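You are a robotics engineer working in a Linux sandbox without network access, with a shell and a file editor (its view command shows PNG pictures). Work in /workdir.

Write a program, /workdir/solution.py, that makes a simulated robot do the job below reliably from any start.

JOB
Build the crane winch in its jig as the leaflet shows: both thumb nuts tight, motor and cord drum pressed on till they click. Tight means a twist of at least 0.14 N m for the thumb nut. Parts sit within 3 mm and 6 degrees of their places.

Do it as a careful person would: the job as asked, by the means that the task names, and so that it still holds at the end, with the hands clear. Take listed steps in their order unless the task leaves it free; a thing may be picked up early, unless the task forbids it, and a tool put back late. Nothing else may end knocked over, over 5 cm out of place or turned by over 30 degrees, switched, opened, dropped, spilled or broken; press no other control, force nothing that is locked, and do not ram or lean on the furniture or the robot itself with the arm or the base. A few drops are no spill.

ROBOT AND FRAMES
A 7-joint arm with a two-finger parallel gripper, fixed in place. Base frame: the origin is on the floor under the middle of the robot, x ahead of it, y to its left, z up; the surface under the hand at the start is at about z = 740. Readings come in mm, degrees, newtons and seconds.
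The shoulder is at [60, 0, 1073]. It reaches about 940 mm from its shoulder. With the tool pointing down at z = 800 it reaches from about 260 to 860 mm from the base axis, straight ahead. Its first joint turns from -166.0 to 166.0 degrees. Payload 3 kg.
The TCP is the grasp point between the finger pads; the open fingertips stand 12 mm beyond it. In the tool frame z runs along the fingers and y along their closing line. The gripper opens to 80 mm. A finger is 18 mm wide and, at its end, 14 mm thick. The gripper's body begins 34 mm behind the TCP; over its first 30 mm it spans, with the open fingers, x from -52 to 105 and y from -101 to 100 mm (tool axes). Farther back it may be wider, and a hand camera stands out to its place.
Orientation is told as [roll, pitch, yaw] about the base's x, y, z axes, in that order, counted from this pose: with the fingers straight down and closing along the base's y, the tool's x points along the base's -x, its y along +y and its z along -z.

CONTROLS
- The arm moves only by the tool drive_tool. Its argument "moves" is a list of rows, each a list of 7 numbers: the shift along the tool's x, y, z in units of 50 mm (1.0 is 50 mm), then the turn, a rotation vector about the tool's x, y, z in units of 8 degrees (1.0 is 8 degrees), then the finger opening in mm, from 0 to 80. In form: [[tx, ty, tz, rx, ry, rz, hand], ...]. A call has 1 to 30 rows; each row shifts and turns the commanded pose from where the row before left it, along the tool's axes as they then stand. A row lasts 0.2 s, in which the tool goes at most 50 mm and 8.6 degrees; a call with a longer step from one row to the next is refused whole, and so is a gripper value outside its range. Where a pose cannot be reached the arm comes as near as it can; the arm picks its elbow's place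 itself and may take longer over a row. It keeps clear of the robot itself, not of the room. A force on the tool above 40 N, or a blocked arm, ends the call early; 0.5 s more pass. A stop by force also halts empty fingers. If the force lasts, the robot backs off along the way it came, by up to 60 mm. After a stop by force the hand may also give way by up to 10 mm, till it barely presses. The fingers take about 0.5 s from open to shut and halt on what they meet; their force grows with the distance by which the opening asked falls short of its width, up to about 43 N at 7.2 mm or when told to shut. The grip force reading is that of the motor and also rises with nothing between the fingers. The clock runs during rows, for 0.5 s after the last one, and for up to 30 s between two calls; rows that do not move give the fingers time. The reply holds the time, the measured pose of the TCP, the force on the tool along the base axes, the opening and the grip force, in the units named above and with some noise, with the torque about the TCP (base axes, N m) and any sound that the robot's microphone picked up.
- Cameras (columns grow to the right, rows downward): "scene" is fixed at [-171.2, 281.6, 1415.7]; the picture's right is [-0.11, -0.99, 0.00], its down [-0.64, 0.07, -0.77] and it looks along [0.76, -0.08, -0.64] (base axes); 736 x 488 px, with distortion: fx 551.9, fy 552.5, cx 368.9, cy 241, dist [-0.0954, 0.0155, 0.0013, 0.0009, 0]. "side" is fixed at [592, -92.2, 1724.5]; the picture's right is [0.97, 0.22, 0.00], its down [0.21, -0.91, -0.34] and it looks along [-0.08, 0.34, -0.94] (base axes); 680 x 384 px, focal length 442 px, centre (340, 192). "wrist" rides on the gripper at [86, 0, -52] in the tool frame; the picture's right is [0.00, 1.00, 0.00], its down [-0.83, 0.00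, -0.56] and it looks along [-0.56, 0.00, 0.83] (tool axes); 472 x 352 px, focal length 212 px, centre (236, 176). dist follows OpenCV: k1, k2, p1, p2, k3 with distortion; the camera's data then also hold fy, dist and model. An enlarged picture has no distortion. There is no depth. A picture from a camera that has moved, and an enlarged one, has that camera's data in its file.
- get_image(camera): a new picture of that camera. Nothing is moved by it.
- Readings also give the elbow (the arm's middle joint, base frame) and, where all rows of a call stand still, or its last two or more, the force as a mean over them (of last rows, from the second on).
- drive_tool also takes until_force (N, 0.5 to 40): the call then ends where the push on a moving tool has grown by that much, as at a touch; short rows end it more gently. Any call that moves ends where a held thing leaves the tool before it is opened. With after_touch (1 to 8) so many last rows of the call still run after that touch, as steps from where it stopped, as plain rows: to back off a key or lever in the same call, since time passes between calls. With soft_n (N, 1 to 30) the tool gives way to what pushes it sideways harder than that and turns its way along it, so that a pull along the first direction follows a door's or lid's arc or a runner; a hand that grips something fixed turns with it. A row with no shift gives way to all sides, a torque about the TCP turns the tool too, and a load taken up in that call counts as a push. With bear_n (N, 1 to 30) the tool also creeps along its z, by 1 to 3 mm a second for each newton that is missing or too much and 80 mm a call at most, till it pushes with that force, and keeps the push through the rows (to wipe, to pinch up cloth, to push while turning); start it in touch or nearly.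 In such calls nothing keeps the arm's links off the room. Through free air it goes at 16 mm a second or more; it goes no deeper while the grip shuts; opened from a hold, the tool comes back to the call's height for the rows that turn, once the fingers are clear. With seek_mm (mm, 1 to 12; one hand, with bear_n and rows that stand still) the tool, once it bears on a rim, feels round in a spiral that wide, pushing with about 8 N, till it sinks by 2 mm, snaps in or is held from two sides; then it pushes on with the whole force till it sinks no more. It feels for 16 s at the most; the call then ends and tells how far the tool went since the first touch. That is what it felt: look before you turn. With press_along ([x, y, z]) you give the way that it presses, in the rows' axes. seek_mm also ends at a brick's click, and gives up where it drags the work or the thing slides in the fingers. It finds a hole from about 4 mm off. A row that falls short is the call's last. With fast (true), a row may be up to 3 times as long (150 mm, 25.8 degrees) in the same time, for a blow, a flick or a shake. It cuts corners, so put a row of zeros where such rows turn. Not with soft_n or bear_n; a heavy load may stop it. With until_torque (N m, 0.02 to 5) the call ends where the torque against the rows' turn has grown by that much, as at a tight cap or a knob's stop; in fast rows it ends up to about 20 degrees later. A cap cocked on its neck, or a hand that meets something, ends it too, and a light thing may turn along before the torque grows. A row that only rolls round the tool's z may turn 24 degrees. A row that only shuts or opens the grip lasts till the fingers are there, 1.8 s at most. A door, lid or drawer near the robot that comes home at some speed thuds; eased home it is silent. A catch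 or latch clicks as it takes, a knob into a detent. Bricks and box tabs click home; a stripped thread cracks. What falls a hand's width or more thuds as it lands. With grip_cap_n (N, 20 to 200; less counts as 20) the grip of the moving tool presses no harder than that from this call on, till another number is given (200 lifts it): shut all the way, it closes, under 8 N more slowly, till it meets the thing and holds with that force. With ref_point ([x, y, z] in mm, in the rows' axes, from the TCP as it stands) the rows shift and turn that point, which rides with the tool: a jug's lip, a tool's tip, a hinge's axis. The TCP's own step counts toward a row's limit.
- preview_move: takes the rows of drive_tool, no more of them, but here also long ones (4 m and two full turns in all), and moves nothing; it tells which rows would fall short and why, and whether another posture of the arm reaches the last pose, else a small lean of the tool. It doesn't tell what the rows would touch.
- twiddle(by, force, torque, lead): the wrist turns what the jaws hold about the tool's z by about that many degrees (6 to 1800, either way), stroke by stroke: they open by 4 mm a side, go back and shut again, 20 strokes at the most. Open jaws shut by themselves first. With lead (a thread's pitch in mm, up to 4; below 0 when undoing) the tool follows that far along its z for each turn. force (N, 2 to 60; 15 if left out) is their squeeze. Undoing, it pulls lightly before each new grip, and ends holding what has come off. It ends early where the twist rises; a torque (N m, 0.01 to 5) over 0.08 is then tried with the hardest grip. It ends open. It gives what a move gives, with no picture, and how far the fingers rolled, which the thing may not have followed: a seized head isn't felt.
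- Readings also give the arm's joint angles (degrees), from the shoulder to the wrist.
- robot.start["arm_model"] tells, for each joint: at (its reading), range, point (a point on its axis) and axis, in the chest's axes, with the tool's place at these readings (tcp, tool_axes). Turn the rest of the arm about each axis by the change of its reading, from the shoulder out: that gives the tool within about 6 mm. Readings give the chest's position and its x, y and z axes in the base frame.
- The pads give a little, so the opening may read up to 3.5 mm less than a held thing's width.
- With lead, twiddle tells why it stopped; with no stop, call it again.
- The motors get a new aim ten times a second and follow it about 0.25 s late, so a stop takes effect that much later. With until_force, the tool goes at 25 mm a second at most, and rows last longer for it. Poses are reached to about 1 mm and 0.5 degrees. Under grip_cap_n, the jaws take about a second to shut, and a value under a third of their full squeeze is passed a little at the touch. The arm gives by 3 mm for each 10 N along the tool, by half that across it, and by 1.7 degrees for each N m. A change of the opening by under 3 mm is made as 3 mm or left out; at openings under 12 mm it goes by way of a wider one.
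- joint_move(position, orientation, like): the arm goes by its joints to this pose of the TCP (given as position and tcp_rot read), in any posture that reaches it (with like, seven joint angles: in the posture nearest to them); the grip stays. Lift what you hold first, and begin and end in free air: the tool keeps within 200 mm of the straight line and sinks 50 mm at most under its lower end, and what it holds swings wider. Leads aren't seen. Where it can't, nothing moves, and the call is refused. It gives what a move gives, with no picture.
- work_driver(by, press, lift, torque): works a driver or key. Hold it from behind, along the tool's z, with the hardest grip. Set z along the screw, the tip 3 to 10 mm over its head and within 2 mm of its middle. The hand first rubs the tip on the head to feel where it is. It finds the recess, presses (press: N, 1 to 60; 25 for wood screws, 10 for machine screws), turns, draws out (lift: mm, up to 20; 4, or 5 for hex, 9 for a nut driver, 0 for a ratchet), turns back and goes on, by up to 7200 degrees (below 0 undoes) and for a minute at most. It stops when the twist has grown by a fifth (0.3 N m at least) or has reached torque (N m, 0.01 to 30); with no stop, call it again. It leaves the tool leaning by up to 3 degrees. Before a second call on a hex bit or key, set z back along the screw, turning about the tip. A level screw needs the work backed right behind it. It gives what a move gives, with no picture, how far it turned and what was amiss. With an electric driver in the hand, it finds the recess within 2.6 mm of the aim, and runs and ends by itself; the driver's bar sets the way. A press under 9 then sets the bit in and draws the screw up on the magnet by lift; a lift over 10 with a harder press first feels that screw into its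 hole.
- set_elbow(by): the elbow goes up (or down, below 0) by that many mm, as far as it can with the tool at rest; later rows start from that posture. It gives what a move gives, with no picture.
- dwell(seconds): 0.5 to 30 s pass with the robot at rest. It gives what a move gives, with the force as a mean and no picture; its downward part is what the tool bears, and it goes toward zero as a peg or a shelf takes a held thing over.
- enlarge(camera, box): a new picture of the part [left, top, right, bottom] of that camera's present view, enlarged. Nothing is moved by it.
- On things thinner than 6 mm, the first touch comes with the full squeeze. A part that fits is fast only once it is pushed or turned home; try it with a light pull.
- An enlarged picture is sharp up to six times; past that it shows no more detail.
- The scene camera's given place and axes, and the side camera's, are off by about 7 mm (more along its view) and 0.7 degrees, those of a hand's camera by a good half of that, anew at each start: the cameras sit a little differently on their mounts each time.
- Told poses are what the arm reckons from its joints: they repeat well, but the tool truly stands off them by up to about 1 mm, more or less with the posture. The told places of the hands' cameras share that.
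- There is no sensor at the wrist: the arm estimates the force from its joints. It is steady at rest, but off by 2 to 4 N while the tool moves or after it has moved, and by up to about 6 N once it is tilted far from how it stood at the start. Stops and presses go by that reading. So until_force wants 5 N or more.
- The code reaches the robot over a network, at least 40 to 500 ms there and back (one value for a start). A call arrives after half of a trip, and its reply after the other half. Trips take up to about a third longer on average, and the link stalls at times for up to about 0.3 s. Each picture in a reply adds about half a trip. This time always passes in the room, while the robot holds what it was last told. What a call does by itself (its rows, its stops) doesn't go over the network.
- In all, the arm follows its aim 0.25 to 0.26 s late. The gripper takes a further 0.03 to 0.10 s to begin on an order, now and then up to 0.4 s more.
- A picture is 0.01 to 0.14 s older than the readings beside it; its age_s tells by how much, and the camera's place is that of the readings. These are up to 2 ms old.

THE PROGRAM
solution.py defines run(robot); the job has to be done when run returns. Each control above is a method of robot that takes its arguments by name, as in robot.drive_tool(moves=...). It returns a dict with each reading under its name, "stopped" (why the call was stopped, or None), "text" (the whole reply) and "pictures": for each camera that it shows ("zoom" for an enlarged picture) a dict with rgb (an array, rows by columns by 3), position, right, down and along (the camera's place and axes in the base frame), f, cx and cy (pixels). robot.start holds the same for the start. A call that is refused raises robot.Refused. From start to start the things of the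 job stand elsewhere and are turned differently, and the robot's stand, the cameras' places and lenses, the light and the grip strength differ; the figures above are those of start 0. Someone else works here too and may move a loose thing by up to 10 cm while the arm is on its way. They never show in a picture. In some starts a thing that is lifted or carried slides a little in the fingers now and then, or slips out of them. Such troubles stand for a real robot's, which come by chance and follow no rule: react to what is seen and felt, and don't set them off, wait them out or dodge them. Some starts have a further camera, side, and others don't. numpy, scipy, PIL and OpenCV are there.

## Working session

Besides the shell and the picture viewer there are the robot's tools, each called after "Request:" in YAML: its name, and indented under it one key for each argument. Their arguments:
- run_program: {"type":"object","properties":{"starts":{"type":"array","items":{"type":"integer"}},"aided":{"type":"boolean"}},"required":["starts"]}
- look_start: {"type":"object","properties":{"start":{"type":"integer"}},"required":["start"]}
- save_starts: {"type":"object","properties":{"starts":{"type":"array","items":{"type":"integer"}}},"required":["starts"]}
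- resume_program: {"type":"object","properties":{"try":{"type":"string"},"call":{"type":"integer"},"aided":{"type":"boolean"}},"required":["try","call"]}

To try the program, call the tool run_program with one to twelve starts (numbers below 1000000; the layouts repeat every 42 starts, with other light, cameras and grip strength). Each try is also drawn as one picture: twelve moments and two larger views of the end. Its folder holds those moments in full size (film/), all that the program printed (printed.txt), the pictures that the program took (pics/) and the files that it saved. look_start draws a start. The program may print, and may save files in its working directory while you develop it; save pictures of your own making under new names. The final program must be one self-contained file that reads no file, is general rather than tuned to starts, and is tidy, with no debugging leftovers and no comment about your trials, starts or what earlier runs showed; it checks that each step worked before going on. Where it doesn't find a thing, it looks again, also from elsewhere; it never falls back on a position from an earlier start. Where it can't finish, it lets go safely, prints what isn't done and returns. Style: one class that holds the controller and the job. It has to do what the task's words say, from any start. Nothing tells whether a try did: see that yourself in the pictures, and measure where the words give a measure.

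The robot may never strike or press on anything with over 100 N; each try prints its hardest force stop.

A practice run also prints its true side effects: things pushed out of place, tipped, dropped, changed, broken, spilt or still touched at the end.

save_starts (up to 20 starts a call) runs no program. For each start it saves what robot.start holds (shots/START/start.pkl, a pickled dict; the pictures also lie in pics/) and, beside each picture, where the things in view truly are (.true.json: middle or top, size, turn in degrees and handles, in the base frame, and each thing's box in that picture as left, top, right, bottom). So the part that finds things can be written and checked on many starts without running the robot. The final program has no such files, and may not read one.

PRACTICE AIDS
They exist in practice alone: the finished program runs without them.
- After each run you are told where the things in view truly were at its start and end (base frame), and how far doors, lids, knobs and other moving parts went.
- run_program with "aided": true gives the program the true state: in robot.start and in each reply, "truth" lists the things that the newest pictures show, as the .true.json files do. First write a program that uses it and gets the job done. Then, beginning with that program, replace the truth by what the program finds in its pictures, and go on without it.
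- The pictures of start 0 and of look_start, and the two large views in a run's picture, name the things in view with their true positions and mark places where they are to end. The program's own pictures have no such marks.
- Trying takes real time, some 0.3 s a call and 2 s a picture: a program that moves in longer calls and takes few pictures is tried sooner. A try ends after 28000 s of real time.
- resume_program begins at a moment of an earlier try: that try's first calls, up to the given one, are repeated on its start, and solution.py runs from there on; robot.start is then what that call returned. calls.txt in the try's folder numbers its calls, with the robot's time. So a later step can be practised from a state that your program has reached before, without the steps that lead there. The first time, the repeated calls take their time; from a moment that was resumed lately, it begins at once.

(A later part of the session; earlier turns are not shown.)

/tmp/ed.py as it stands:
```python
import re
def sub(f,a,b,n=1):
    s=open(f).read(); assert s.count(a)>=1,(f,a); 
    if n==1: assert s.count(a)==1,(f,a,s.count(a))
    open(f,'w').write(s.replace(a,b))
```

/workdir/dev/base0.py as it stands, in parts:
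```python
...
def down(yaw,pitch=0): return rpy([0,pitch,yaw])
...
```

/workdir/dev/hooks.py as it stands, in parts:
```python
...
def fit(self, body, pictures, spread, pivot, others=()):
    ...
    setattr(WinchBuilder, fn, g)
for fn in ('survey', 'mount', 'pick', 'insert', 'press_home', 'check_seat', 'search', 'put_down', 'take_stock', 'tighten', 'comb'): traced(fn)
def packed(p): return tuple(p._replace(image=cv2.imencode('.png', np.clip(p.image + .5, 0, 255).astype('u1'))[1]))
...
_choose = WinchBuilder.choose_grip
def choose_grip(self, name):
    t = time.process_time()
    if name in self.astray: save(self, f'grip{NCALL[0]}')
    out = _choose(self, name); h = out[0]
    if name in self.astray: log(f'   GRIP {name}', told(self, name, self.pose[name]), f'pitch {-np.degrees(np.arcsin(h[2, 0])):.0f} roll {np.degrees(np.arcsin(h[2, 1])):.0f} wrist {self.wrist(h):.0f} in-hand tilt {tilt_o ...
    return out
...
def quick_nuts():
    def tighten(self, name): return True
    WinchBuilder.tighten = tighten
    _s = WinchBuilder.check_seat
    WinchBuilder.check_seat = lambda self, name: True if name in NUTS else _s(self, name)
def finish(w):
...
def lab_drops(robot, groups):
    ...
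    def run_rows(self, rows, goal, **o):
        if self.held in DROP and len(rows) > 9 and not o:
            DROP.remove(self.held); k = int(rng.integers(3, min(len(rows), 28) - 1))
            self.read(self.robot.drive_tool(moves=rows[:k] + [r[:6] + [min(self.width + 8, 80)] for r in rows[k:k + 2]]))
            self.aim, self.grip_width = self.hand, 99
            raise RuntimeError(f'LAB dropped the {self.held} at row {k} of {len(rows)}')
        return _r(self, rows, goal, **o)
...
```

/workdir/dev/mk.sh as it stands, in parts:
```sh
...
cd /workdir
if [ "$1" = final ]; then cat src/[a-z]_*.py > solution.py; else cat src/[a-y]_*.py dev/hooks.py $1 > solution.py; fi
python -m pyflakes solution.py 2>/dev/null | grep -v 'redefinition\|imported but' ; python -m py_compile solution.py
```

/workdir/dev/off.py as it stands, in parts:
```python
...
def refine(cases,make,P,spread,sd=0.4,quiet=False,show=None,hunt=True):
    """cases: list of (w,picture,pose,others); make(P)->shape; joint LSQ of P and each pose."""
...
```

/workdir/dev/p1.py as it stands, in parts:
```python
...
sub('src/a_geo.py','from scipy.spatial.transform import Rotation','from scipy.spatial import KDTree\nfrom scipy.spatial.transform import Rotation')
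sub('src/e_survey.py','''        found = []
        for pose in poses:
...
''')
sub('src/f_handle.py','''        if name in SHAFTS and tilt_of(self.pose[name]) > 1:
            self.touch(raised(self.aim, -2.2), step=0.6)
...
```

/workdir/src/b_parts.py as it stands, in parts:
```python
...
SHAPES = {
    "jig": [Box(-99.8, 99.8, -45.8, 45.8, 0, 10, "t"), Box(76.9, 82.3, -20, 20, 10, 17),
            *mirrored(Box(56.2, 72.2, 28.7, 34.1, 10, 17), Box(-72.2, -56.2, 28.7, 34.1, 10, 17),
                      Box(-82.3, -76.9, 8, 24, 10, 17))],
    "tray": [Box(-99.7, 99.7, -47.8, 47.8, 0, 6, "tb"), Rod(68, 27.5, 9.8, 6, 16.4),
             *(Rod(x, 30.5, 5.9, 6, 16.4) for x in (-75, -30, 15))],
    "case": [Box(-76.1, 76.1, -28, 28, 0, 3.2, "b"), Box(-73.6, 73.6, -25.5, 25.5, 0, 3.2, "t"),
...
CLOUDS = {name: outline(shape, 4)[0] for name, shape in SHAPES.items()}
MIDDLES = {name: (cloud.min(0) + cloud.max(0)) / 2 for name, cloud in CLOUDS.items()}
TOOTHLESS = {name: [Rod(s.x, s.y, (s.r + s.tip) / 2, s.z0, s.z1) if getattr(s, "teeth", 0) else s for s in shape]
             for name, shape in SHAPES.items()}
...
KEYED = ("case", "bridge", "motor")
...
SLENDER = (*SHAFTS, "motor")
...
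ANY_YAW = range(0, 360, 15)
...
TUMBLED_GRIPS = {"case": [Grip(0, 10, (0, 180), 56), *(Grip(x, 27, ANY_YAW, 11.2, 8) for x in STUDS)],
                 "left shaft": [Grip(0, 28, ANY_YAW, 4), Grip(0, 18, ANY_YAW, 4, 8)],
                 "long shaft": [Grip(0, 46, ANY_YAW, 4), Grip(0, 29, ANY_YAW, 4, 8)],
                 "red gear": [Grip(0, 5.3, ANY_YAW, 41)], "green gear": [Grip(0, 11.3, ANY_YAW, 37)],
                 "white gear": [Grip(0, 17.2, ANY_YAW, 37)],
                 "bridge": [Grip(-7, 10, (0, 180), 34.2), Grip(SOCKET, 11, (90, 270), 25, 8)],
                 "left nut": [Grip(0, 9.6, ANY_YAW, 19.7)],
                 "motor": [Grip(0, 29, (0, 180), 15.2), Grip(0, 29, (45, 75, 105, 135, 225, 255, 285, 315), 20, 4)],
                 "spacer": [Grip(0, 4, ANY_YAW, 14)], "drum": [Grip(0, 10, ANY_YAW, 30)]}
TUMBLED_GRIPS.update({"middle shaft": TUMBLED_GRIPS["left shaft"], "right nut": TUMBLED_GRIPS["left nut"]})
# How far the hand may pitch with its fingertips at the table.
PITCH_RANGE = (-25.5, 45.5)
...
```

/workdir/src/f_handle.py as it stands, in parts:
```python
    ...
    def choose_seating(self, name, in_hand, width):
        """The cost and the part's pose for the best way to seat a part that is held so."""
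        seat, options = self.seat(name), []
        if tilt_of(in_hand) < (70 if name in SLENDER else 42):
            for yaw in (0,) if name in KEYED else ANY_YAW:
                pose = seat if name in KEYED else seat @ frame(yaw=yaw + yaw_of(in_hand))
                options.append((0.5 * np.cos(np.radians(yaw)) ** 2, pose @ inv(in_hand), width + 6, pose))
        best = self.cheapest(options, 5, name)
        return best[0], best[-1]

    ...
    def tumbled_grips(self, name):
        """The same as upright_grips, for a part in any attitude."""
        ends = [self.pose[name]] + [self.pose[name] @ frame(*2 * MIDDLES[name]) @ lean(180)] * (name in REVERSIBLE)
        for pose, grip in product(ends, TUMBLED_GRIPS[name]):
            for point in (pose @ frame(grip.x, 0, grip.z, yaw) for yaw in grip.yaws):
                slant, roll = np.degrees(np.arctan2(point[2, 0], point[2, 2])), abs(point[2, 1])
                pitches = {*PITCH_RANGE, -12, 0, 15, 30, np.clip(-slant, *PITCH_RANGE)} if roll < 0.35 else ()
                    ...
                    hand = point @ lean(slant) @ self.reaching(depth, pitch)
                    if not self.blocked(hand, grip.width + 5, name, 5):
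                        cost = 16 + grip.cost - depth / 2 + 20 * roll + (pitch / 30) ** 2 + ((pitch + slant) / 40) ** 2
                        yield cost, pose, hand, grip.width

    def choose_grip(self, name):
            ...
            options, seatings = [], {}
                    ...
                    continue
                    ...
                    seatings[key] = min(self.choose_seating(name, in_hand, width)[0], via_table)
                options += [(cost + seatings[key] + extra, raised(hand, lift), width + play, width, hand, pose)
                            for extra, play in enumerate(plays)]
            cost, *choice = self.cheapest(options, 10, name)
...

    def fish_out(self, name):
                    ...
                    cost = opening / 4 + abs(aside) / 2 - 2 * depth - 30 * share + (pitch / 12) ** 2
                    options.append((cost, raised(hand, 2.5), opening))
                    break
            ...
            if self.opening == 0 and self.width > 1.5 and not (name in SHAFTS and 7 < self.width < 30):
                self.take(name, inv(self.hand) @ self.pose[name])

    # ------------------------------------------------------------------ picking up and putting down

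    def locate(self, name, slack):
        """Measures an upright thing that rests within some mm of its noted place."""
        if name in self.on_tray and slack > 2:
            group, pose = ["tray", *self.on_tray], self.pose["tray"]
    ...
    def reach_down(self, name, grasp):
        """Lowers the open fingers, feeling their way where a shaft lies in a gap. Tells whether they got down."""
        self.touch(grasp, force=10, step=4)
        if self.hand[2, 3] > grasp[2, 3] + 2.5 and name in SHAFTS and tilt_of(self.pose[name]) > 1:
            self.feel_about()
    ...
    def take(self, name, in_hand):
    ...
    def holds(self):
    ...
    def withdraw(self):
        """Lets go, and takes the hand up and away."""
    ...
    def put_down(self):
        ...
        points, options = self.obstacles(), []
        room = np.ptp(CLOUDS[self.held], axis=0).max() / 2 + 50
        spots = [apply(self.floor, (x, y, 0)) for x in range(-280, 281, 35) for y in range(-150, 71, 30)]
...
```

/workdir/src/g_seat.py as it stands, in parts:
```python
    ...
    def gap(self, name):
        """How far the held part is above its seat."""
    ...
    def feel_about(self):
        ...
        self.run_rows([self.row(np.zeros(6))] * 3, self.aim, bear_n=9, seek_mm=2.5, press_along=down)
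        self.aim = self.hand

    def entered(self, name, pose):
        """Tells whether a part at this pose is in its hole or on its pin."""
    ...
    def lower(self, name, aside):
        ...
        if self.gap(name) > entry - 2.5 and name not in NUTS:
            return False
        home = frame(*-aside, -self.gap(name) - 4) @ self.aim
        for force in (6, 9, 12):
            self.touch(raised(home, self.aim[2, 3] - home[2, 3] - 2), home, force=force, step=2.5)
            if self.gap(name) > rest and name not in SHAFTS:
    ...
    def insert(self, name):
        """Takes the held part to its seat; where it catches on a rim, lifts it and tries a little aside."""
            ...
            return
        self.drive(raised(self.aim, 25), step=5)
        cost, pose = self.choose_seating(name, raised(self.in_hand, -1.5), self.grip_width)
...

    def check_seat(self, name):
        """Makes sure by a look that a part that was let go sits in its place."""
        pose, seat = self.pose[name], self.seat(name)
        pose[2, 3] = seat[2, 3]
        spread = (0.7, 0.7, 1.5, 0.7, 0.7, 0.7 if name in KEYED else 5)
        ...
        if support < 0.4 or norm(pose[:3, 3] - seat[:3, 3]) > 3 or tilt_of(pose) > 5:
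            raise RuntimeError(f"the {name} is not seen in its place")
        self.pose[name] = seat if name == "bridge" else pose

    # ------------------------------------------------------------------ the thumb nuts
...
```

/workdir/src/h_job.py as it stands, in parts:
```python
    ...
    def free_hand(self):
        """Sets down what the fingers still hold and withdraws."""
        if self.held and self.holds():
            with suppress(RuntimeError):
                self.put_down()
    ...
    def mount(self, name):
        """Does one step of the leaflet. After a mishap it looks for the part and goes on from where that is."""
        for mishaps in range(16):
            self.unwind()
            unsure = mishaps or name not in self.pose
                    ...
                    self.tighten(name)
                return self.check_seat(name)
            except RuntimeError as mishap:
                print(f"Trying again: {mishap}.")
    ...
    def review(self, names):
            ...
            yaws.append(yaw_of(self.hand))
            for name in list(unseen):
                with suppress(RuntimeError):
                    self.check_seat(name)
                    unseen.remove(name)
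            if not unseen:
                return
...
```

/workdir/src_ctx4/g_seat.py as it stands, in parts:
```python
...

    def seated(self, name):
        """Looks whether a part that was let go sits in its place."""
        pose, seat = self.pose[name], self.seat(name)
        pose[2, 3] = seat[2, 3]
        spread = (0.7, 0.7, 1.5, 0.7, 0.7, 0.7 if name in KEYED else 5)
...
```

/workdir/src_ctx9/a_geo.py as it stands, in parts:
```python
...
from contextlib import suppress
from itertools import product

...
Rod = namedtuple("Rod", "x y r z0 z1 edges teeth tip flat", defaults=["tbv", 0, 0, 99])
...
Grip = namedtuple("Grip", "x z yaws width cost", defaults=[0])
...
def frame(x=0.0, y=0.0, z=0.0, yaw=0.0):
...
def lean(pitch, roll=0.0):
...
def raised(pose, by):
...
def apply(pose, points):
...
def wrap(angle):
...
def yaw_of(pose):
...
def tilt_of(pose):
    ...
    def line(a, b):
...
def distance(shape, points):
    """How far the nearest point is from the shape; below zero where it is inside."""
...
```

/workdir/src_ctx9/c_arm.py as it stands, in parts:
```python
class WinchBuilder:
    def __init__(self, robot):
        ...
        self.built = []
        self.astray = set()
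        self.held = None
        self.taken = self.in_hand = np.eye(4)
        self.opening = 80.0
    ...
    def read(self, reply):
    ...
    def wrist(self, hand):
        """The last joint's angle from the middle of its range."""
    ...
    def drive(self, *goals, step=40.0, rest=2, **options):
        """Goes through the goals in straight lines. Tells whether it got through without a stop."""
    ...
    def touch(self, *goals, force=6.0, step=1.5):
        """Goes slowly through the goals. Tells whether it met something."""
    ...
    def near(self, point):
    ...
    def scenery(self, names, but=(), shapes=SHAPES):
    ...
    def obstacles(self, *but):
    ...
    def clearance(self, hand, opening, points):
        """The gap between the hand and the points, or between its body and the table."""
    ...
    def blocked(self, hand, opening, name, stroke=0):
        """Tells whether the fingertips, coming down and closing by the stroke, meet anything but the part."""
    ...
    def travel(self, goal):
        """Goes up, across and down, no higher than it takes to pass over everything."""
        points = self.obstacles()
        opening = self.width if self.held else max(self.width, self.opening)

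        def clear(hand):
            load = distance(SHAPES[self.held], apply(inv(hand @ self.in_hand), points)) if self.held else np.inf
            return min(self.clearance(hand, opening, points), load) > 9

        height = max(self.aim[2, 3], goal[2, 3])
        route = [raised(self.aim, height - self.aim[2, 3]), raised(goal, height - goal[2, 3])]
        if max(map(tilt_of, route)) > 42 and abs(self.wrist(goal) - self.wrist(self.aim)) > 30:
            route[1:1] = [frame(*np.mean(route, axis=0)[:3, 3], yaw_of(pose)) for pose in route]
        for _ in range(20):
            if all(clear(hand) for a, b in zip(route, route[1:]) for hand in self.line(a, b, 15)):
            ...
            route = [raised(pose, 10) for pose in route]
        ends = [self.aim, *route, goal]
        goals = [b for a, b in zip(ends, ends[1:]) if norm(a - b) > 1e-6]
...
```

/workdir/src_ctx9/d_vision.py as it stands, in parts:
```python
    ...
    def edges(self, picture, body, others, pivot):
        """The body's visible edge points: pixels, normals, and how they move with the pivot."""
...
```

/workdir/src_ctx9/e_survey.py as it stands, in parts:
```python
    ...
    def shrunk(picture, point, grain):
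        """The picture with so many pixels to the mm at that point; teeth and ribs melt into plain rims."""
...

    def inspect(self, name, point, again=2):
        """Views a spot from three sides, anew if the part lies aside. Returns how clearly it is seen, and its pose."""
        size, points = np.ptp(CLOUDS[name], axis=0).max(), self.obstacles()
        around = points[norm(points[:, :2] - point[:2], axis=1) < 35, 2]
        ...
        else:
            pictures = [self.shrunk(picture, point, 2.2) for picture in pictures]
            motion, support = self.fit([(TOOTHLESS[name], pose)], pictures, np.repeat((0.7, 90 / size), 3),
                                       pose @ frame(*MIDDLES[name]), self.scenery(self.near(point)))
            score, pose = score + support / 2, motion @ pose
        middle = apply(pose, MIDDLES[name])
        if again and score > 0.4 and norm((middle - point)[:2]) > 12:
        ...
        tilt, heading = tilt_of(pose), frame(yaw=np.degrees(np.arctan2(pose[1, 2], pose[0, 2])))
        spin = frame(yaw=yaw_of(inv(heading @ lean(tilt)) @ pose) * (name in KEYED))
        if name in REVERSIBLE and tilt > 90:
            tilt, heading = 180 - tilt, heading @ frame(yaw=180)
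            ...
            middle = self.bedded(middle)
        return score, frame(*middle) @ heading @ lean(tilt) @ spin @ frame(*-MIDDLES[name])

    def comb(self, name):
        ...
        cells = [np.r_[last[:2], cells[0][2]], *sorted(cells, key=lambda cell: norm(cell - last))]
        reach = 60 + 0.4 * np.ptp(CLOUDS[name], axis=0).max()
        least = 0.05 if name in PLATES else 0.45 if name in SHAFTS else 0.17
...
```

```bash
cd /workdir; cp -r src src_ctx10; cat > dev/p10.py <<'EOF'
import sys; sys.path.insert(0,'dev')
from ed import sub
A,B,C,E,F,G,H=[f'src/{n}.py' for n in ('a_geo','b_parts','c_arm','e_survey','f_handle','g_seat','h_job')]
sub(A,'from itertools import product','from itertools import product, takewhile')
sub(B,'''             *(Rod(x, 30.5, 5.9, 6, 16.4) for x in (-75, -30, 15))],''','''             *(Rod(x, 30.5, 5.9, 6, 16.4) for x in (-75, -30, 15)), *(Rod(x, -20, 1.9, 6, 18) for x in (-65, 0, 65))],''')
sub(B,'''"red gear": [Grip(0, 5.3, ANY_YAW, 41)], "green gear": [Grip(0, 11.3, ANY_YAW, 37)],
                 "white gear": [Grip(0, 17.2, ANY_YAW, 37)],''','''"red gear": [Grip(0, 5.3, ANY_YAW, 39.5)], "green gear": [Grip(0, 11.3, ANY_YAW, 36)],
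                 "white gear": [Grip(0, 17.2, ANY_YAW, 36)],''')
sub(B,'''Grip(0, 29, (45, 75, 105, 135, 225, 255, 285, 315), 20, 4)],''','''Grip(0, 29, (*range(45, 136, 15), *range(225, 316, 15)), 20, 4)],''')
sub(B,'''# How far the hand may pitch''','''# The poses, relative to a part, in which it looks much the same.
LIKENESSES = {name: frame(z=2 * grips[0].z) @ lean(180) for name, grips in TUMBLED_GRIPS.items()}
LIKENESSES.update(case=frame(yaw=180), bridge=frame(yaw=180), motor=frame(yaw=90))
# How far the hand may pitch''')
sub(C,'''        self.astray = set()
''','''        self.astray = set()
        self.tried = []
''')
sub(C,'''        """Goes up, across and down, no higher than it takes to pass over everything."""
        points = self.obstacles()
        opening = self.width if self.held else max(self.width, self.opening)

        def clear(hand):
            load = distance(SHAPES[self.held], apply(inv(hand @ self.in_hand), points)) if self.held else np.inf
            return min(self.clearance(hand, opening, points), load) > 9

        height = max(self.aim[2, 3], goal[2, 3])
        route = [raised(self.aim, height - self.aim[2, 3]), raised(goal, height - goal[2, 3])]
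        if max(map(tilt_of, route)) > 42 and abs(self.wrist(goal) - self.wrist(self.aim)) > 30:
            route[1:1] = [frame(*np.mean(route, axis=0)[:3, 3], yaw_of(pose)) for pose in route]
''','''        """Goes up, across and down, no higher than it takes; a load stays low for as long as its way is free."""
        points = self.obstacles()
        opening = self.width if self.held else max(self.width, self.opening)

        def clear(hand):
            gaps, load = [self.clearance(hand, opening, points)], hand @ self.in_hand
            if self.held:
                gaps += [distance(SHAPES[self.held], apply(inv(load), points)),
                         apply(load, CLOUDS[self.held])[:, 2].min() - self.floor[2, 3]]
            return min(gaps) > 9

        steep = max(tilt_of(self.aim), tilt_of(goal)) > 42 and abs(self.wrist(goal) - self.wrist(self.aim)) > 30
        level = self.line(self.aim, raised(goal, self.aim[2, 3] - goal[2, 3]), 15) if self.held and not steep else []
        start = [*[self.aim] * 3, *takewhile(clear, level)][-3]
        height = max(start[2, 3], goal[2, 3])
        route = [raised(start, height - start[2, 3]), raised(goal, height - goal[2, 3])]
        if steep:
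            route[1:1] = [frame(*np.mean(route, axis=0)[:3, 3], yaw_of(pose)) for pose in route]
''')
sub(C,'ends = [self.aim, *route, goal]','ends = [self.aim, start, *route, goal]')
sub(E,'''    def inspect(self, name, point, again=2):''','''    def refine(self, name, pictures, pose):
        """Fits a part's edges. Returns the share that was found, less a toll for floating or sinking, and the pose."""
        centred = pose @ frame(*MIDDLES[name])
        spread, others = np.repeat((0.7, 90 / SIZES[name]), 3), self.scenery(self.near(centred[:3, 3]))
        pictures = [self.shrunk(picture, centred[:3, 3], 2.2) for picture in pictures]
        motion, support = self.fit([(TOOTHLESS[name], pose)], pictures, spread, centred, others)
        points = apply(motion @ pose, CLOUDS[name])
        gaps = [points[:, 2].min() - self.floor[2, 3], *(distance(s, apply(inv(at), points)) for s, at in others)]
        return support - 0.05 * np.clip(abs(min(gaps)) - 1, 0, 3), motion @ pose

    def inspect(self, name, point, again=2):''')
sub(E,'size, points = np.ptp(CLOUDS[name], axis=0).max(), self.obstacles()','size, points = SIZES[name], self.obstacles()')
sub(E,'''            pictures = [self.shrunk(picture, point, 2.2) for picture in pictures]
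            motion, support = self.fit([(TOOTHLESS[name], pose)], pictures, np.repeat((0.7, 90 / size), 3),
                                       pose @ frame(*MIDDLES[name]), self.scenery(self.near(point)))
            score, pose = score + support / 2, motion @ pose
''','''            support, pose = max((self.refine(name, pictures, start) for start in (pose, pose @ LIKENESSES[name])),
                                key=lambda found: found[0])
            score += support / 2
''')
sub(E,'''        spin = frame(yaw=yaw_of(inv(heading @ lean(tilt)) @ pose) * (name in KEYED))
''','''        spin = yaw_of(inv(heading @ lean(tilt)) @ pose) * (name in KEYED)
        # A lying motor rolls square between the pads.
        if name == "motor" and tilt > 70 and abs(wrap(4 * spin)) / 4 < 16:
            spin = 90 * round(spin / 90)
''')
sub(E,'return score, frame(*middle) @ heading @ lean(tilt) @ spin @ frame(*-MIDDLES[name])','return score, frame(*middle) @ heading @ lean(tilt) @ frame(yaw=spin) @ frame(*-MIDDLES[name])')
sub(E,'reach = 60 + 0.4 * np.ptp(CLOUDS[name], axis=0).max()','reach = 60 + 0.4 * SIZES[name]')
sub(B,'TOOTHLESS = {','SIZES = {name: np.ptp(cloud, axis=0).max() for name, cloud in CLOUDS.items()}\nTOOTHLESS = {')
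sub(F,'room = np.ptp(CLOUDS[self.held], axis=0).max() / 2 + 50','room = SIZES[self.held] / 2 + 50')
sub(F,'''        if tilt_of(in_hand) < (70 if name in SLENDER else 42):''','''        if tilt_of(in_hand) < (70 if name in SLENDER else 42) and not (name == "motor" and width > 17):''')
sub(F,'''                    if not self.blocked(hand, grip.width + 5, name, 5):
''','''                    if not (self.blocked(hand, grip.width + 5, name, 5) or self.blocked(hand, grip.width + 10, None)):
''')
sub(F,'''    def choose_grip(self, name):''','''    def repeats(self, hand):
        """The cost of a grasp for being like those that have been tried in vain."""
        offs = [inv(other) @ hand for other in self.tried]
        return 10 * sum(norm(off[:3, 3]) < 10 and abs(off[1, 1]) > 0.92 and off[2, 2] > 0.94 for off in offs)

    def choose_grip(self, name):''')
sub(F,'''                options += [(cost + seatings[key] + extra, raised(hand, lift), width + play, width, hand, pose)
''','''                cost += seatings[key] + self.repeats(hand)
                options += [(cost + extra, raised(hand, lift), width + play, width, hand, pose)
''')
sub(F,'''options.append((cost, raised(hand, 2.5), opening))''','''options.append((cost + self.repeats(hand), raised(hand, 2.5), opening))''')
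sub(F,'''        """Lowers the open fingers, feeling their way where a shaft lies in a gap. Tells whether they got down."""
''','''        """Lowers the open fingers, feeling their way where a shaft lies in a gap. Tells whether they got down."""
        self.tried.append(grasp)
''')
sub(F,'''                self.take(name, inv(self.hand) @ self.pose[name])

''','''                self.take(name, inv(self.hand) @ self.pose[name])
                self.drive(raised(self.aim, 12), step=4)
                if "case" in self.built and "case" in self.near(middle) and not self.seated("case"):
                    self.touch(raised(self.aim, -12))
                    self.withdraw()

''')
sub(G,'self.drive(raised(self.aim, 25), step=5)','self.drive(raised(self.aim, 35), step=7)')
sub(G,'''    def check_seat(self, name):
        """Makes sure by a look that a part that was let go sits in its place."""
        pose, seat = self.pose[name], self.seat(name)
''','''    def seated(self, name):
        """Tells by a look whether a part that was let go sits in its place."""
        pose, seat = self.pose[name].copy(), self.seat(name)
''')
sub(G,'''            raise RuntimeError(f"the {name} is not seen in its place")
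        self.pose[name] = seat if name == "bridge" else pose
''','''            return False
        self.pose[name] = seat if name == "bridge" else pose
        return True
''')
sub(H,'''        if self.held and self.holds():
''','''        if self.held and self.width > 1.5:
            self.grip_width = self.width
''')
sub(H,'''        for mishaps in range(16):
''','''        self.tried = []
        for mishaps in range(16):
''')
sub(H,'''                return self.check_seat(name)
''','''                if self.seated(name):
                    return
                raise RuntimeError(f"the {name} is not seen in its place")
''')
sub(H,'''            for name in list(unseen):
                with suppress(RuntimeError):
                    self.check_seat(name)
                    unseen.remove(name)
''','''            unseen = [name for name in unseen if not self.seated(name)]
''')
sub('dev/hooks.py',"'check_seat', 'search'","'seated', 'search'")
sub('dev/hooks.py','''    _s = WinchBuilder.check_seat
    WinchBuilder.check_seat =''','''    _s = WinchBuilder.seated
    WinchBuilder.seated =''')
sub('dev/hooks.py','''            self.aim, self.grip_width = self.hand, 99
''','''            self.aim = self.hand
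            self.read(self.robot.drive_tool(moves=[[0] * 7] * 3))
''')
EOF
python dev/p10.py && dev/mk.sh final && awk 'length>120{print FILENAME": "FNR}' src/*.py; grep -n "motor.*Grip(0, 29" src/b_parts.py
```

```text
src/b_parts.py: 118
118:                 "motor": [Grip(0, 29, (0, 180), 15.2), Grip(0, 29, (*range(45, 136, 15), *range(225, 316, 15)), 20, 4)],
```

```bash
cd /workdir; python - <<'EOF'
import sys; sys.path.insert(0,'dev')
from ed import sub
sub('src/b_parts.py','''Grip(0, 29, (0, 180), 15.2), Grip(0, 29, (*range(45, 136, 15), *range(225, 316, 15)), 20, 4)],''','''Grip(0, 29, (0, 180), 15.2),
                           Grip(0, 29, (*range(45, 136, 15), *range(225, 316, 15)), 20, 4)],''')
sub('src/f_handle.py','return 10 * sum(norm','return 6 * sum(norm')
EOF
dev/mk.sh dev/whole.py
```

```text
(no output)
```

Request:
run_program:
  starts: [127,130,131,133,134,135,136,137,138,139,140,100]
  aided: true

```text
start 127: the program ran to its end; ended at 1139 s after 556 calls; force stops 0; side effects: none; picture: runs/040_start127/film.png
truly, at the start (base frame, mm): winch case middle [623.0, 72.0, 763.0], turned 4.0 degrees; long shaft middle [516.0, -389.0, 775.0], turned 82.0 degrees; red gear middle [456.0, -456.0, 756.0], turned 82.0 degrees; green gear middle [446.0, -520.0, 756.0], turned 82.0 degrees; white gear middle [465.0, -392.0, 756.0], turned 82.0 degrees; bridge plate middle [445.0, 154.0, 746.0], turned -105.0 degrees; spacer middle [290.0, 12.0, 744.0], turned 18.0 degrees; thumb nut middle [519.0, -46.0, 747.0], turned -49.0 degrees; thumb nut middle [310.0, -135.0, 747.0], turned -34.0 degrees; winch motor middle [492.0, -530.0, 766.0], turned -98.0 degrees; cord drum middle [330.0, -399.0, 752.0], turned -61.0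 degrees; gear stand middle [476.0, -459.0, 749.0], turned -98.0 degrees
truly, at the end (base frame, mm): winch case middle [517.0, -175.0, 773.0], turned -90.0 degrees; long shaft middle [519.0, -222.0, 755.0], turned 51.0 degrees; short shaft middle [517.0, -184.0, 770.0], turned 102.0 degrees; short shaft middle [517.0, -160.0, 770.0], turned -173.0 degrees; red gear middle [526.0, -215.0, 772.0], turned -15.0 degrees; green gear middle [517.0, -184.0, 772.0], turned 136.0 degrees; white gear middle [517.0, -160.0, 772.0], turned 104.0 degrees; bridge plate middle [517.0, -181.0, 789.0], turned -90.0 degrees; thumb nut middle [517.0, -247.0, 793.0], turned -95.0 degrees; thumb nut middle [517.0, -113.0, 793.0], turned -35.0 degrees; winch motor middle [517.0, -140.0, 796.0], turned -90.0 degrees; cord drum middle [517.0, -211.0, 807.0], turned -27.0 degrees; leaflet middle [719.0, -288.0, 873.0], turned -93.0 degrees; gear stand middle [476.0, -459.0, 749.0], turned -98.0 degrees
Trying again: the red gear is not seen in its place.
Trying again: the red gear is not seen in its place.
Trying again: the red gear has to be gripped anew.
Trying again: the red gear is not seen in its place.
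Trying again: the red gear is not seen in its place.
Trying again: the red gear has to be gripped anew.
Trying again: the drum slipped out of the fingers.
The winch is built.

start 130: the program ran to its end; ended at 824 s after 415 calls; force stops 0; side effects: none; picture: runs/040_start130/film.png
truly, at the start (base frame, mm): winch case middle [658.0, 283.0, 763.0], turned 139.0 degrees; long shaft middle [739.0, 54.0, 775.0], turned 113.0 degrees; short shaft middle [756.0, 13.0, 763.0], turned 113.0 degrees; short shaft middle [774.0, -29.0, 763.0], turned 113.0 degrees; red gear middle [722.0, -35.0, 756.0], turned 113.0 degrees; green gear middle [747.0, -94.0, 756.0], turned 113.0 degrees; white gear middle [697.0, 25.0, 756.0], turned 113.0 degrees; bridge plate middle [424.0, 437.0, 746.0], turned -148.0 degrees; spacer middle [817.0, 115.0, 744.0], turned -101.0 degrees; thumb nut middle [452.0, 130.0, 747.0], turned -60.0 degrees; thumb nut middle [458.0, 310.0, 747.0], turned 60.0 degrees; winch motor middle [792.0, -79.0, 766.0], turned -67.0 degrees; cord drum middle [547.0, -3.0, 752.0], turned 100.0 degrees; gear stand middle [740.0, -27.0, 749.0], turned -67.0 degrees
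truly, at the end (base frame, mm): winch case middle [595.0, 207.0, 773.0], turned -45.0 degrees; short shaft middle [601.0, 200.0, 770.0], turned 146.0 degrees; red gear middle [620.0, 182.0, 772.0], turned 106.0 degrees; green gear middle [602.0, 201.0, 772.0], turned -179.0 degrees; white gear middle [584.0, 217.0, 772.0], turned 149.0 degrees; bridge plate middle [599.0, 203.0, 789.0], turned -45.0 degrees; thumb nut middle [551.0, 250.0, 793.0], turned -83.0 degrees; thumb nut middle [646.0, 156.0, 793.0], turned -6.0 degrees; winch motor middle [570.0, 232.0, 796.0], turned -44.0 degrees; cord drum middle [620.0, 182.0, 807.0], turned 115.0 degrees; leaflet middle [803.0, 393.0, 873.0], turned -50.0 degrees; gear stand middle [740.0, -27.0, 749.0], turned -67.0 degrees
The winch is built.

start 131: the program ran to its end; ended at 773 s after 374 calls; force stops 0; side effects: none; picture: runs/040_start131/film.png
truly, at the start (base frame, mm): winch case middle [434.0, 438.0, 763.0], turned 113.0 degrees; long shaft middle [721.0, 144.0, 775.0], turned 115.0 degrees; short shaft middle [741.0, 103.0, 763.0], turned 115.0 degrees; short shaft middle [760.0, 62.0, 763.0], turned 115.0 degrees; red gear middle [708.0, 55.0, 756.0], turned 115.0 degrees; green gear middle [736.0, -4.0, 756.0], turned 115.0 degrees; white gear middle [680.0, 113.0, 756.0], turned 115.0 degrees; bridge plate middle [354.0, 254.0, 746.0], turned -165.0 degrees; spacer middle [473.0, 171.0, 744.0], turned 44.0 degrees; thumb nut middle [453.0, 55.0, 747.0], turned -98.0 degrees; thumb nut middle [684.0, 319.0, 747.0], turned -137.0 degrees; winch motor middle [780.0, 13.0, 766.0], turned -65.0 degrees; cord drum middle [428.0, 132.0, 752.0], turned -159.0 degrees
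truly, at the end (base frame, mm): winch case middle [561.0, 242.0, 773.0], turned -45.0 degrees; short shaft middle [550.0, 252.0, 770.0], turned -169.0 degrees; red gear middle [585.0, 217.0, 772.0], turned 105.0 degrees; green gear middle [567.0, 235.0, 772.0], turned 180.0 degrees; white gear middle [550.0, 252.0, 772.0], turned 148.0 degrees; bridge plate middle [564.0, 238.0, 789.0], turned -45.0 degrees; thumb nut middle [612.0, 191.0, 793.0], turned -170.0 degrees; thumb nut middle [517.0, 285.0, 793.0], turned -80.0 degrees; winch motor middle [536.0, 267.0, 796.0], turned -45.0 degrees; cord drum middle [586.0, 217.0, 807.0], turned -159.0 degrees; gear stand middle [725.0, 61.0, 749.0], turned -64.0 degrees; leaflet middle [707.0, 484.0, 873.0], turned -42.0 degrees
The winch is built.

start 133: the program ran to its end; ended at 666 s after 368 calls; force stops 0; side effects: none; picture: runs/040_start133/film.png
truly, at the start (base frame, mm): winch case middle [85.0, 537.0, 763.0], turned -27.0 degrees; long shaft middle [494.0, 589.0, 775.0], turned -168.0 degrees; red gear middle [577.0, 555.0, 756.0], turned -168.0 degrees; green gear middle [641.0, 569.0, 756.0], turned -168.0 degrees; white gear middle [514.0, 542.0, 756.0], turned -168.0 degrees; bridge plate middle [91.0, 356.0, 746.0], turned 17.0 degrees; spacer middle [261.0, 286.0, 744.0], turned 25.0 degrees; thumb nut middle [397.0, 415.0, 747.0], turned -114.0 degrees; thumb nut middle [387.0, 294.0, 747.0], turned -129.0 degrees; winch motor middle [634.0, 616.0, 766.0], turned 12.0 degrees; cord drum middle [303.0, 378.0, 752.0], turned -99.0 degrees; top knob middle [-215.0, 362.0, 755.0], turned 0.0 degrees; collar middle [-205.0, 432.0, 744.0], turned 180.0 degrees; leaflet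 middle [219.0, 773.0, 873.0], turned -1.0 degrees
truly, at the end (base frame, mm): winch case middle [325.0, 517.0, 773.0], turned 0.0 degrees; short shaft middle [310.0, 517.0, 770.0], turned -147.0 degrees; red gear middle [360.0, 517.0, 772.0], turned -138.0 degrees; green gear middle [334.0, 517.0, 772.0], turned 168.0 degrees; white gear middle [310.0, 517.0, 772.0], turned -162.0 degrees; bridge plate middle [331.0, 517.0, 789.0], turned 0.0 degrees; spacer middle [360.0, 517.0, 790.0], turned 25.0 degrees; thumb nut middle [263.0, 517.0, 793.0], turned -106.0 degrees; thumb nut middle [397.0, 517.0, 793.0], turned 163.0 degrees; winch motor middle [290.0, 517.0, 796.0], turned 0.0 degrees; cord drum middle [361.0, 517.0, 807.0], turned -99.0 degrees; gear stand middle [573.0, 575.0, 749.0], turned 12.0 degrees; leaflet middle [219.0, 773.0, 873.0], turned -1.0 degrees
The winch is built.

start 134: the program ran to its end; ended at 715 s after 384 calls; force stops 0; side effects: none; picture: runs/040_start134/film.png
truly, at the start (base frame, mm): winch case middle [464.0, 400.0, 763.0], turned -132.0 degrees; long shaft middle [815.0, 172.0, 775.0], turned 118.0 degrees; red gear middle [806.0, 82.0, 756.0], turned 118.0 degrees; green gear middle [837.0, 25.0, 756.0], turned 118.0 degrees; white gear middle [775.0, 139.0, 756.0], turned 118.0 degrees; bridge plate middle [316.0, 291.0, 746.0], turned -156.0 degrees; spacer middle [380.0, 221.0, 744.0], turned 80.0 degrees; thumb nut middle [592.0, 351.0, 747.0], turned -10.0 degrees; thumb nut middle [549.0, 18.0, 747.0], turned -71.0 degrees; winch motor middle [880.0, 44.0, 766.0], turned -62.0 degrees; cord drum middle [396.0, 83.0, 752.0], turned -40.0 degrees; gear stand middle [824.0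, 92.0, 749.0], turned -62.0 degrees
truly, at the end (base frame, mm): winch case middle [596.0, 206.0, 773.0], turned -45.0 degrees; short shaft middle [585.0, 217.0, 770.0], turned 143.0 degrees; red gear middle [621.0, 182.0, 772.0], turned 166.0 degrees; green gear middle [602.0, 200.0, 772.0], turned 106.0 degrees; white gear middle [585.0, 217.0, 772.0], turned 152.0 degrees; bridge plate middle [600.0, 203.0, 789.0], turned -45.0 degrees; thumb nut middle [647.0, 156.0, 793.0], turned -75.0 degrees; thumb nut middle [552.0, 250.0, 793.0], turned -92.0 degrees; winch motor middle [571.0, 232.0, 796.0], turned -45.0 degrees; cord drum middle [621.0, 182.0, 807.0], turned -25.0 degrees; gear stand middle [825.0, 92.0, 749.0], turned -62.0 degrees; leaflet middle [790.0, 424.0, 873.0], turned -43.0 degrees
Trying again: the bridge is not where it was.
The winch is built.

start 135: the program ran to its end; ended at 870 s after 397 calls; force stops 0; side effects: none; picture: runs/040_start135/film.png
truly, at the start (base frame, mm): winch case middle [434.0, 432.0, 763.0], turned 93.0 degrees; long shaft middle [773.0, 137.0, 775.0], turned 107.0 degrees; red gear middle [747.0, 50.0, 756.0], turned 107.0 degrees; green gear middle [766.0, -12.0, 756.0], turned 107.0 degrees; white gear middle [728.0, 113.0, 756.0], turned 107.0 degrees; bridge plate middle [245.0, 366.0, 746.0], turned -155.0 degrees; spacer middle [601.0, 309.0, 744.0], turned 159.0 degrees; thumb nut middle [380.0, 238.0, 747.0], turned 137.0 degrees; thumb nut middle [454.0, 171.0, 747.0], turned 157.0 degrees; winch motor middle [812.0, -1.0, 766.0], turned -73.0 degrees; cord drum middle [671.0, 313.0, 752.0], turned 166.0 degrees; centre column middle [189.0, 613.0, 801.0], turned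 -45.0 degrees; collar middle [125.0, 556.0, 744.0], turned 135.0 degrees; striped canopy middle [104.0, 726.0, 760.0], turned -45.0 degrees
truly, at the end (base frame, mm): winch case middle [560.0, 242.0, 773.0], turned -45.0 degrees; short shaft middle [566.0, 235.0, 770.0], turned 147.0 degrees; short shaft middle [549.0, 252.0, 771.0], turned -171.0 degrees; red gear middle [585.0, 217.0, 772.0], turned 90.0 degrees; green gear middle [566.0, 236.0, 772.0], turned -180.0 degrees; white gear middle [549.0, 252.0, 772.0], turned 153.0 degrees; bridge plate middle [564.0, 238.0, 789.0], turned -45.0 degrees; thumb nut middle [611.0, 191.0, 793.0], turned 55.0 degrees; thumb nut middle [516.0, 286.0, 793.0], turned 171.0 degrees; winch motor middle [535.0, 267.0, 796.0], turned -45.0 degrees; cord drum middle [585.0, 217.0, 807.0], turned -164.0 degrees; gear stand middle [765.0, 56.0, 749.0], turned -73.0 degrees; leaflet middle [719.0, 462.0, 873.0], turned -43.0 degrees
The winch is built.

start 136: the program ran to its end; ended at 711 s after 379 calls; force stops 0; side effects: none; picture: runs/040_start136/film.png
truly, at the start (base frame, mm): winch case middle [450.0, 498.0, 763.0], turned 180.0 degrees; long shaft middle [747.0, 74.0, 775.0], turned 148.0 degrees; red gear middle [783.0, -8.0, 756.0], turned 148.0 degrees; green gear middle [838.0, -43.0, 756.0], turned 148.0 degrees; white gear middle [728.0, 26.0, 756.0], turned 148.0 degrees; bridge plate middle [333.0, 296.0, 746.0], turned -151.0 degrees; spacer middle [776.0, 241.0, 744.0], turned -52.0 degrees; thumb nut middle [742.0, 342.0, 747.0], turned 32.0 degrees; thumb nut middle [530.0, 129.0, 747.0], turned -124.0 degrees; winch motor middle [866.0, -5.0, 766.0], turned -32.0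 degrees; cord drum middle [659.0, 105.0, 752.0], turned -24.0 degrees; centre column middle [260.0, 613.0, 801.0], turned -45.0 degrees; top knob middle [139.0, 514.0, 755.0], turned -45.0 degrees
truly, at the end (base frame, mm): winch case middle [631.0, 241.0, 773.0], turned -45.0 degrees; short shaft middle [637.0, 235.0, 770.0], turned -168.0 degrees; short shaft middle [620.0, 252.0, 770.0], turned 80.0 degrees; red gear middle [656.0, 217.0, 772.0], turned -151.0 degrees; green gear middle [638.0, 235.0, 772.0], turned 74.0 degrees; white gear middle [621.0, 252.0, 772.0], turned 164.0 degrees; bridge plate middle [635.0, 238.0, 789.0], turned -45.0 degrees; thumb nut middle [682.0, 191.0, 793.0], turned 19.0 degrees; thumb nut middle [587.0, 285.0, 793.0], turned -141.0 degrees; winch motor middle [606.0, 267.0, 796.0], turned -45.0 degrees; cord drum middle [656.0, 216.0, 807.0], turned -55.0 degrees; gear stand middle [794.0, 8.0, 749.0], turned -32.0 degrees; leaflet middle [820.0, 460.0, 873.0], turned -43.0 degrees
The winch is built.

start 137: the program ran to its end; ended at 791 s after 367 calls; force stops 0; side effects: none; picture: runs/040_start137/film.png
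truly, at the start (base frame, mm): winch case middle [538.0, 358.0, 763.0], turned -25.0 degrees; long shaft middle [796.0, 19.0, 775.0], turned 130.0 degrees; red gear middle [807.0, -70.0, 756.0], turned 130.0 degrees; green gear middle [849.0, -120.0, 756.0], turned 130.0 degrees; white gear middle [765.0, -21.0, 756.0], turned 130.0 degrees; bridge plate middle [505.0, 131.0, 746.0], turned -42.0 degrees; spacer middle [856.0, 62.0, 744.0], turned 109.0 degrees; thumb nut middle [458.0, 243.0, 747.0], turned 57.0 degrees; thumb nut middle [699.0, -96.0, 747.0], turned 61.0 degrees; winch motor middle [887.0, -92.0, 766.0], turned -50.0 degrees; cord drum middle [817.0, 165.0, 752.0], turned -120.0 degrees
truly, at the end (base frame, mm): winch case middle [702.0, 171.0, 773.0], turned -45.0 degrees; short shaft middle [708.0, 165.0, 770.0], turned 147.0 degrees; short shaft middle [691.0, 181.0, 770.0], turned 139.0 degrees; red gear middle [726.0, 146.0, 772.0], turned 104.0 degrees; green gear middle [708.0, 164.0, 772.0], turned 103.0 degrees; white gear middle [691.0, 181.0, 772.0], turned 149.0 degrees; bridge plate middle [705.0, 168.0, 789.0], turned -45.0 degrees; spacer middle [726.0, 146.0, 790.0], turned 4.0 degrees; thumb nut middle [753.0, 120.0, 793.0], turned -27.0 degrees; thumb nut middle [658.0, 215.0, 793.0], turned 64.0 degrees; winch motor middle [676.0, 196.0, 796.0], turned -44.0 degrees; cord drum middle [726.0, 146.0, 807.0], turned -89.0 degrees; gear stand middle [821.0, -59.0, 749.0], turned -50.0 degrees; leaflet middle [930.0, 279.0, 873.0], turned -39.0 degrees
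The winch is built.

start 138: the program ran to its end; ended at 841 s after 448 calls; force stops 0; side effects: none; picture: runs/040_start138/film.png
truly, at the start (base frame, mm): winch case middle [22.0, 687.0, 763.0], turned 4.0 degrees; long shaft middle [343.0, 654.0, 775.0], turned 168.0 degrees; red gear middle [406.0, 589.0, 756.0], turned 168.0 degrees; green gear middle [469.0, 575.0, 756.0], turned 168.0 degrees; white gear middle [342.0, 603.0, 756.0], turned 168.0 degrees; bridge plate middle [-65.0, 425.0, 746.0], turned -94.0 degrees; spacer middle [217.0, 409.0, 744.0], turned 134.0 degrees; thumb nut middle [204.0, 708.0, 747.0], turned 122.0 degrees; thumb nut middle [261.0, 545.0, 747.0], turned 24.0 degrees; winch motor middle [482.0, 620.0, 766.0], turned -12.0 degrees; cord drum middle [343.0, 499.0, 752.0], turned 155.0 degrees
truly, at the end (base frame, mm): winch case middle [125.0, 567.0, 773.0], turned 0.0 degrees; short shaft middle [110.0, 567.0, 770.0], turned 143.0 degrees; red gear middle [160.0, 567.0, 772.0], turned 159.0 degrees; green gear middle [134.0, 568.0, 772.0], turned -136.0 degrees; white gear middle [110.0, 567.0, 772.0], turned -168.0 degrees; bridge plate middle [130.0, 568.0, 789.0], turned 0.0 degrees; spacer middle [160.0, 568.0, 790.0], turned 134.0 degrees; thumb nut middle [63.0, 567.0, 793.0], turned 161.0 degrees; thumb nut middle [197.0, 567.0, 793.0], turned -50.0 degrees; winch motor middle [89.0, 568.0, 796.0], turned 1.0 degrees; cord drum middle [160.0, 568.0, 807.0], turned 170.0 degrees; gear stand middle [409.0, 610.0, 749.0], turned -13.0 degrees; leaflet middle [94.0, 851.0, 873.0], turned -2.0 degrees
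Trying again: the left shaft slipped out of the fingers.
Trying again: the left shaft lies where it cannot be gripped well.
Trying again: the fingers missed the left shaft.
Trying again: the left shaft has to be gripped anew.
The winch is built.

start 139: the program ran to its end; ended at 761 s after 400 calls; force stops 0; side effects: none; picture: runs/040_start139/film.png
truly, at the start (base frame, mm): winch case middle [508.0, 353.0, 763.0], turned 96.0 degrees; long shaft middle [776.0, 20.0, 775.0], turned 147.0 degrees; red gear middle [812.0, -63.0, 756.0], turned 147.0 degrees; green gear middle [866.0, -98.0, 756.0], turned 147.0 degrees; white gear middle [757.0, -27.0, 756.0], turned 147.0 degrees; bridge plate middle [314.0, 295.0, 746.0], turned -94.0 degrees; spacer middle [715.0, 56.0, 744.0], turned 140.0 degrees; thumb nut middle [569.0, -60.0, 747.0], turned 79.0 degrees; thumb nut middle [534.0, 50.0, 747.0], turned -86.0 degrees; winch motor middle [894.0, -60.0, 766.0], turned -33.0 degrees; cord drum middle [812.0, 149.0, 752.0], turned 151.0 degrees
truly, at the end (base frame, mm): winch case middle [630.0, 171.0, 773.0], turned -45.0 degrees; short shaft middle [637.0, 165.0, 770.0], turned -170.0 degrees; short shaft middle [620.0, 182.0, 770.0], turned -171.0 degrees; red gear middle [656.0, 146.0, 772.0], turned -148.0 degrees; green gear middle [637.0, 165.0, 772.0], turned 108.0 degrees; white gear middle [620.0, 182.0, 772.0], turned 169.0 degrees; bridge plate middle [634.0, 167.0, 789.0], turned -45.0 degrees; thumb nut middle [586.0, 215.0, 793.0], turned 80.0 degrees; thumb nut middle [682.0, 120.0, 793.0], turned -42.0 degrees; winch motor middle [606.0, 196.0, 796.0], turned -44.0 degrees; cord drum middle [656.0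, 146.0, 807.0], turned 151.0 degrees; gear stand middle [823.0, -46.0, 749.0], turned -33.0 degrees; leaflet middle [831.0, 369.0, 873.0], turned -44.0 degrees
Trying again: the right nut slipped out of the fingers.
The winch is built.

start 140: the program ran to its end; ended at 852 s after 416 calls; force stops 0; side effects: none; picture: runs/040_start140/film.png
truly, at the start (base frame, mm): winch case middle [424.0, 395.0, 763.0], turned -41.0 degrees; long shaft middle [733.0, 70.0, 775.0], turned 146.0 degrees; red gear middle [767.0, -13.0, 756.0], turned 146.0 degrees; green gear middle [821.0, -49.0, 756.0], turned 146.0 degrees; white gear middle [713.0, 23.0, 756.0], turned 146.0 degrees; bridge plate middle [365.0, 233.0, 746.0], turned -82.0 degrees; spacer middle [852.0, 201.0, 744.0], turned 72.0 degrees; thumb nut middle [495.0, 137.0, 747.0], turned -2.0 degrees; thumb nut middle [546.0, -65.0, 747.0], turned -111.0 degrees; winch motor middle [850.0, -11.0, 766.0], turned -34.0 degrees; cord drum middle [555.0, 115.0, 752.0], turned -168.0 degrees
truly, at the end (base frame, mm): winch case middle [596.0, 206.0, 773.0], turned -45.0 degrees; short shaft middle [602.0, 200.0, 770.0], turned 147.0 degrees; short shaft middle [585.0, 217.0, 770.0], turned 80.0 degrees; red gear middle [621.0, 182.0, 772.0], turned -180.0 degrees; green gear middle [602.0, 200.0, 772.0], turned -179.0 degrees; white gear middle [585.0, 217.0, 772.0], turned 165.0 degrees; bridge plate middle [600.0, 203.0, 789.0], turned -45.0 degrees; spacer middle [621.0, 182.0, 790.0], turned 72.0 degrees; thumb nut middle [551.0, 250.0, 793.0], turned 80.0 degrees; thumb nut middle [647.0, 156.0, 793.0], turned -164.0 degrees; winch motor middle [571.0, 231.0, 796.0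], turned -44.0 degrees; cord drum middle [621.0, 182.0, 807.0], turned -122.0 degrees; gear stand middle [778.0, 4.0, 749.0], turned -34.0 degrees; leaflet middle [714.0, 428.0, 873.0], turned -33.0 degrees
Trying again: the long shaft slipped out of the fingers.
Trying again: the fingers missed the long shaft.
Trying again: the long shaft lies askew in the fingers.
The winch is built.

start 100: the program ran to its end; ended at 790 s after 415 calls; force stops 0; side effects: none; picture: runs/040_start100/film.png
truly, at the start (base frame, mm): winch case middle [521.0, 450.0, 763.0], turned -84.0 degrees; long shaft middle [761.0, 83.0, 775.0], turned 169.0 degrees; red gear middle [824.0, 20.0, 756.0], turned 169.0 degrees; green gear middle [888.0, 7.0, 756.0], turned 169.0 degrees; white gear middle [761.0, 32.0, 756.0], turned 169.0 degrees; bridge plate middle [383.0, 327.0, 746.0], turned 83.0 degrees; spacer middle [555.0, 267.0, 744.0], turned 128.0 degrees; thumb nut middle [424.0, 194.0, 747.0], turned -93.0 degrees; thumb nut middle [776.0, 272.0, 747.0], turned 93.0 degrees; winch motor middle [900.0, 52.0, 766.0], turned -11.0 degrees; cord drum middle [736.0, 372.0, 752.0], turned 61.0 degrees; gear stand middle [828.0, 39.0, 749.0], turned -11.0 degrees
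truly, at the end (base frame, mm): winch case middle [667.0, 277.0, 773.0], turned -45.0 degrees; short shaft middle [673.0, 271.0, 770.0], turned -171.0 degrees; short shaft middle [656.0, 288.0, 770.0], turned -166.0 degrees; red gear middle [691.0, 253.0, 772.0], turned -164.0 degrees; green gear middle [673.0, 271.0, 772.0], turned -168.0 degrees; white gear middle [656.0, 288.0, 772.0], turned -148.0 degrees; bridge plate middle [670.0, 274.0, 789.0], turned -45.0 degrees; thumb nut middle [718.0, 226.0, 793.0], turned 165.0 degrees; thumb nut middle [623.0, 321.0, 793.0], turned -1.0 degrees; winch motor middle [641.0, 303.0, 796.0], turned -46.0 degrees; cord drum middle [691.0, 253.0, 807.0], turned 46.0 degrees; leaflet middle [839.0, 499.0, 873.0], turned -39.0 degrees; gear stand middle [828.0, 40.0, 749.0], turned -11.0 degrees
Trying again: the green gear slipped out of the fingers.
The winch is built.
```

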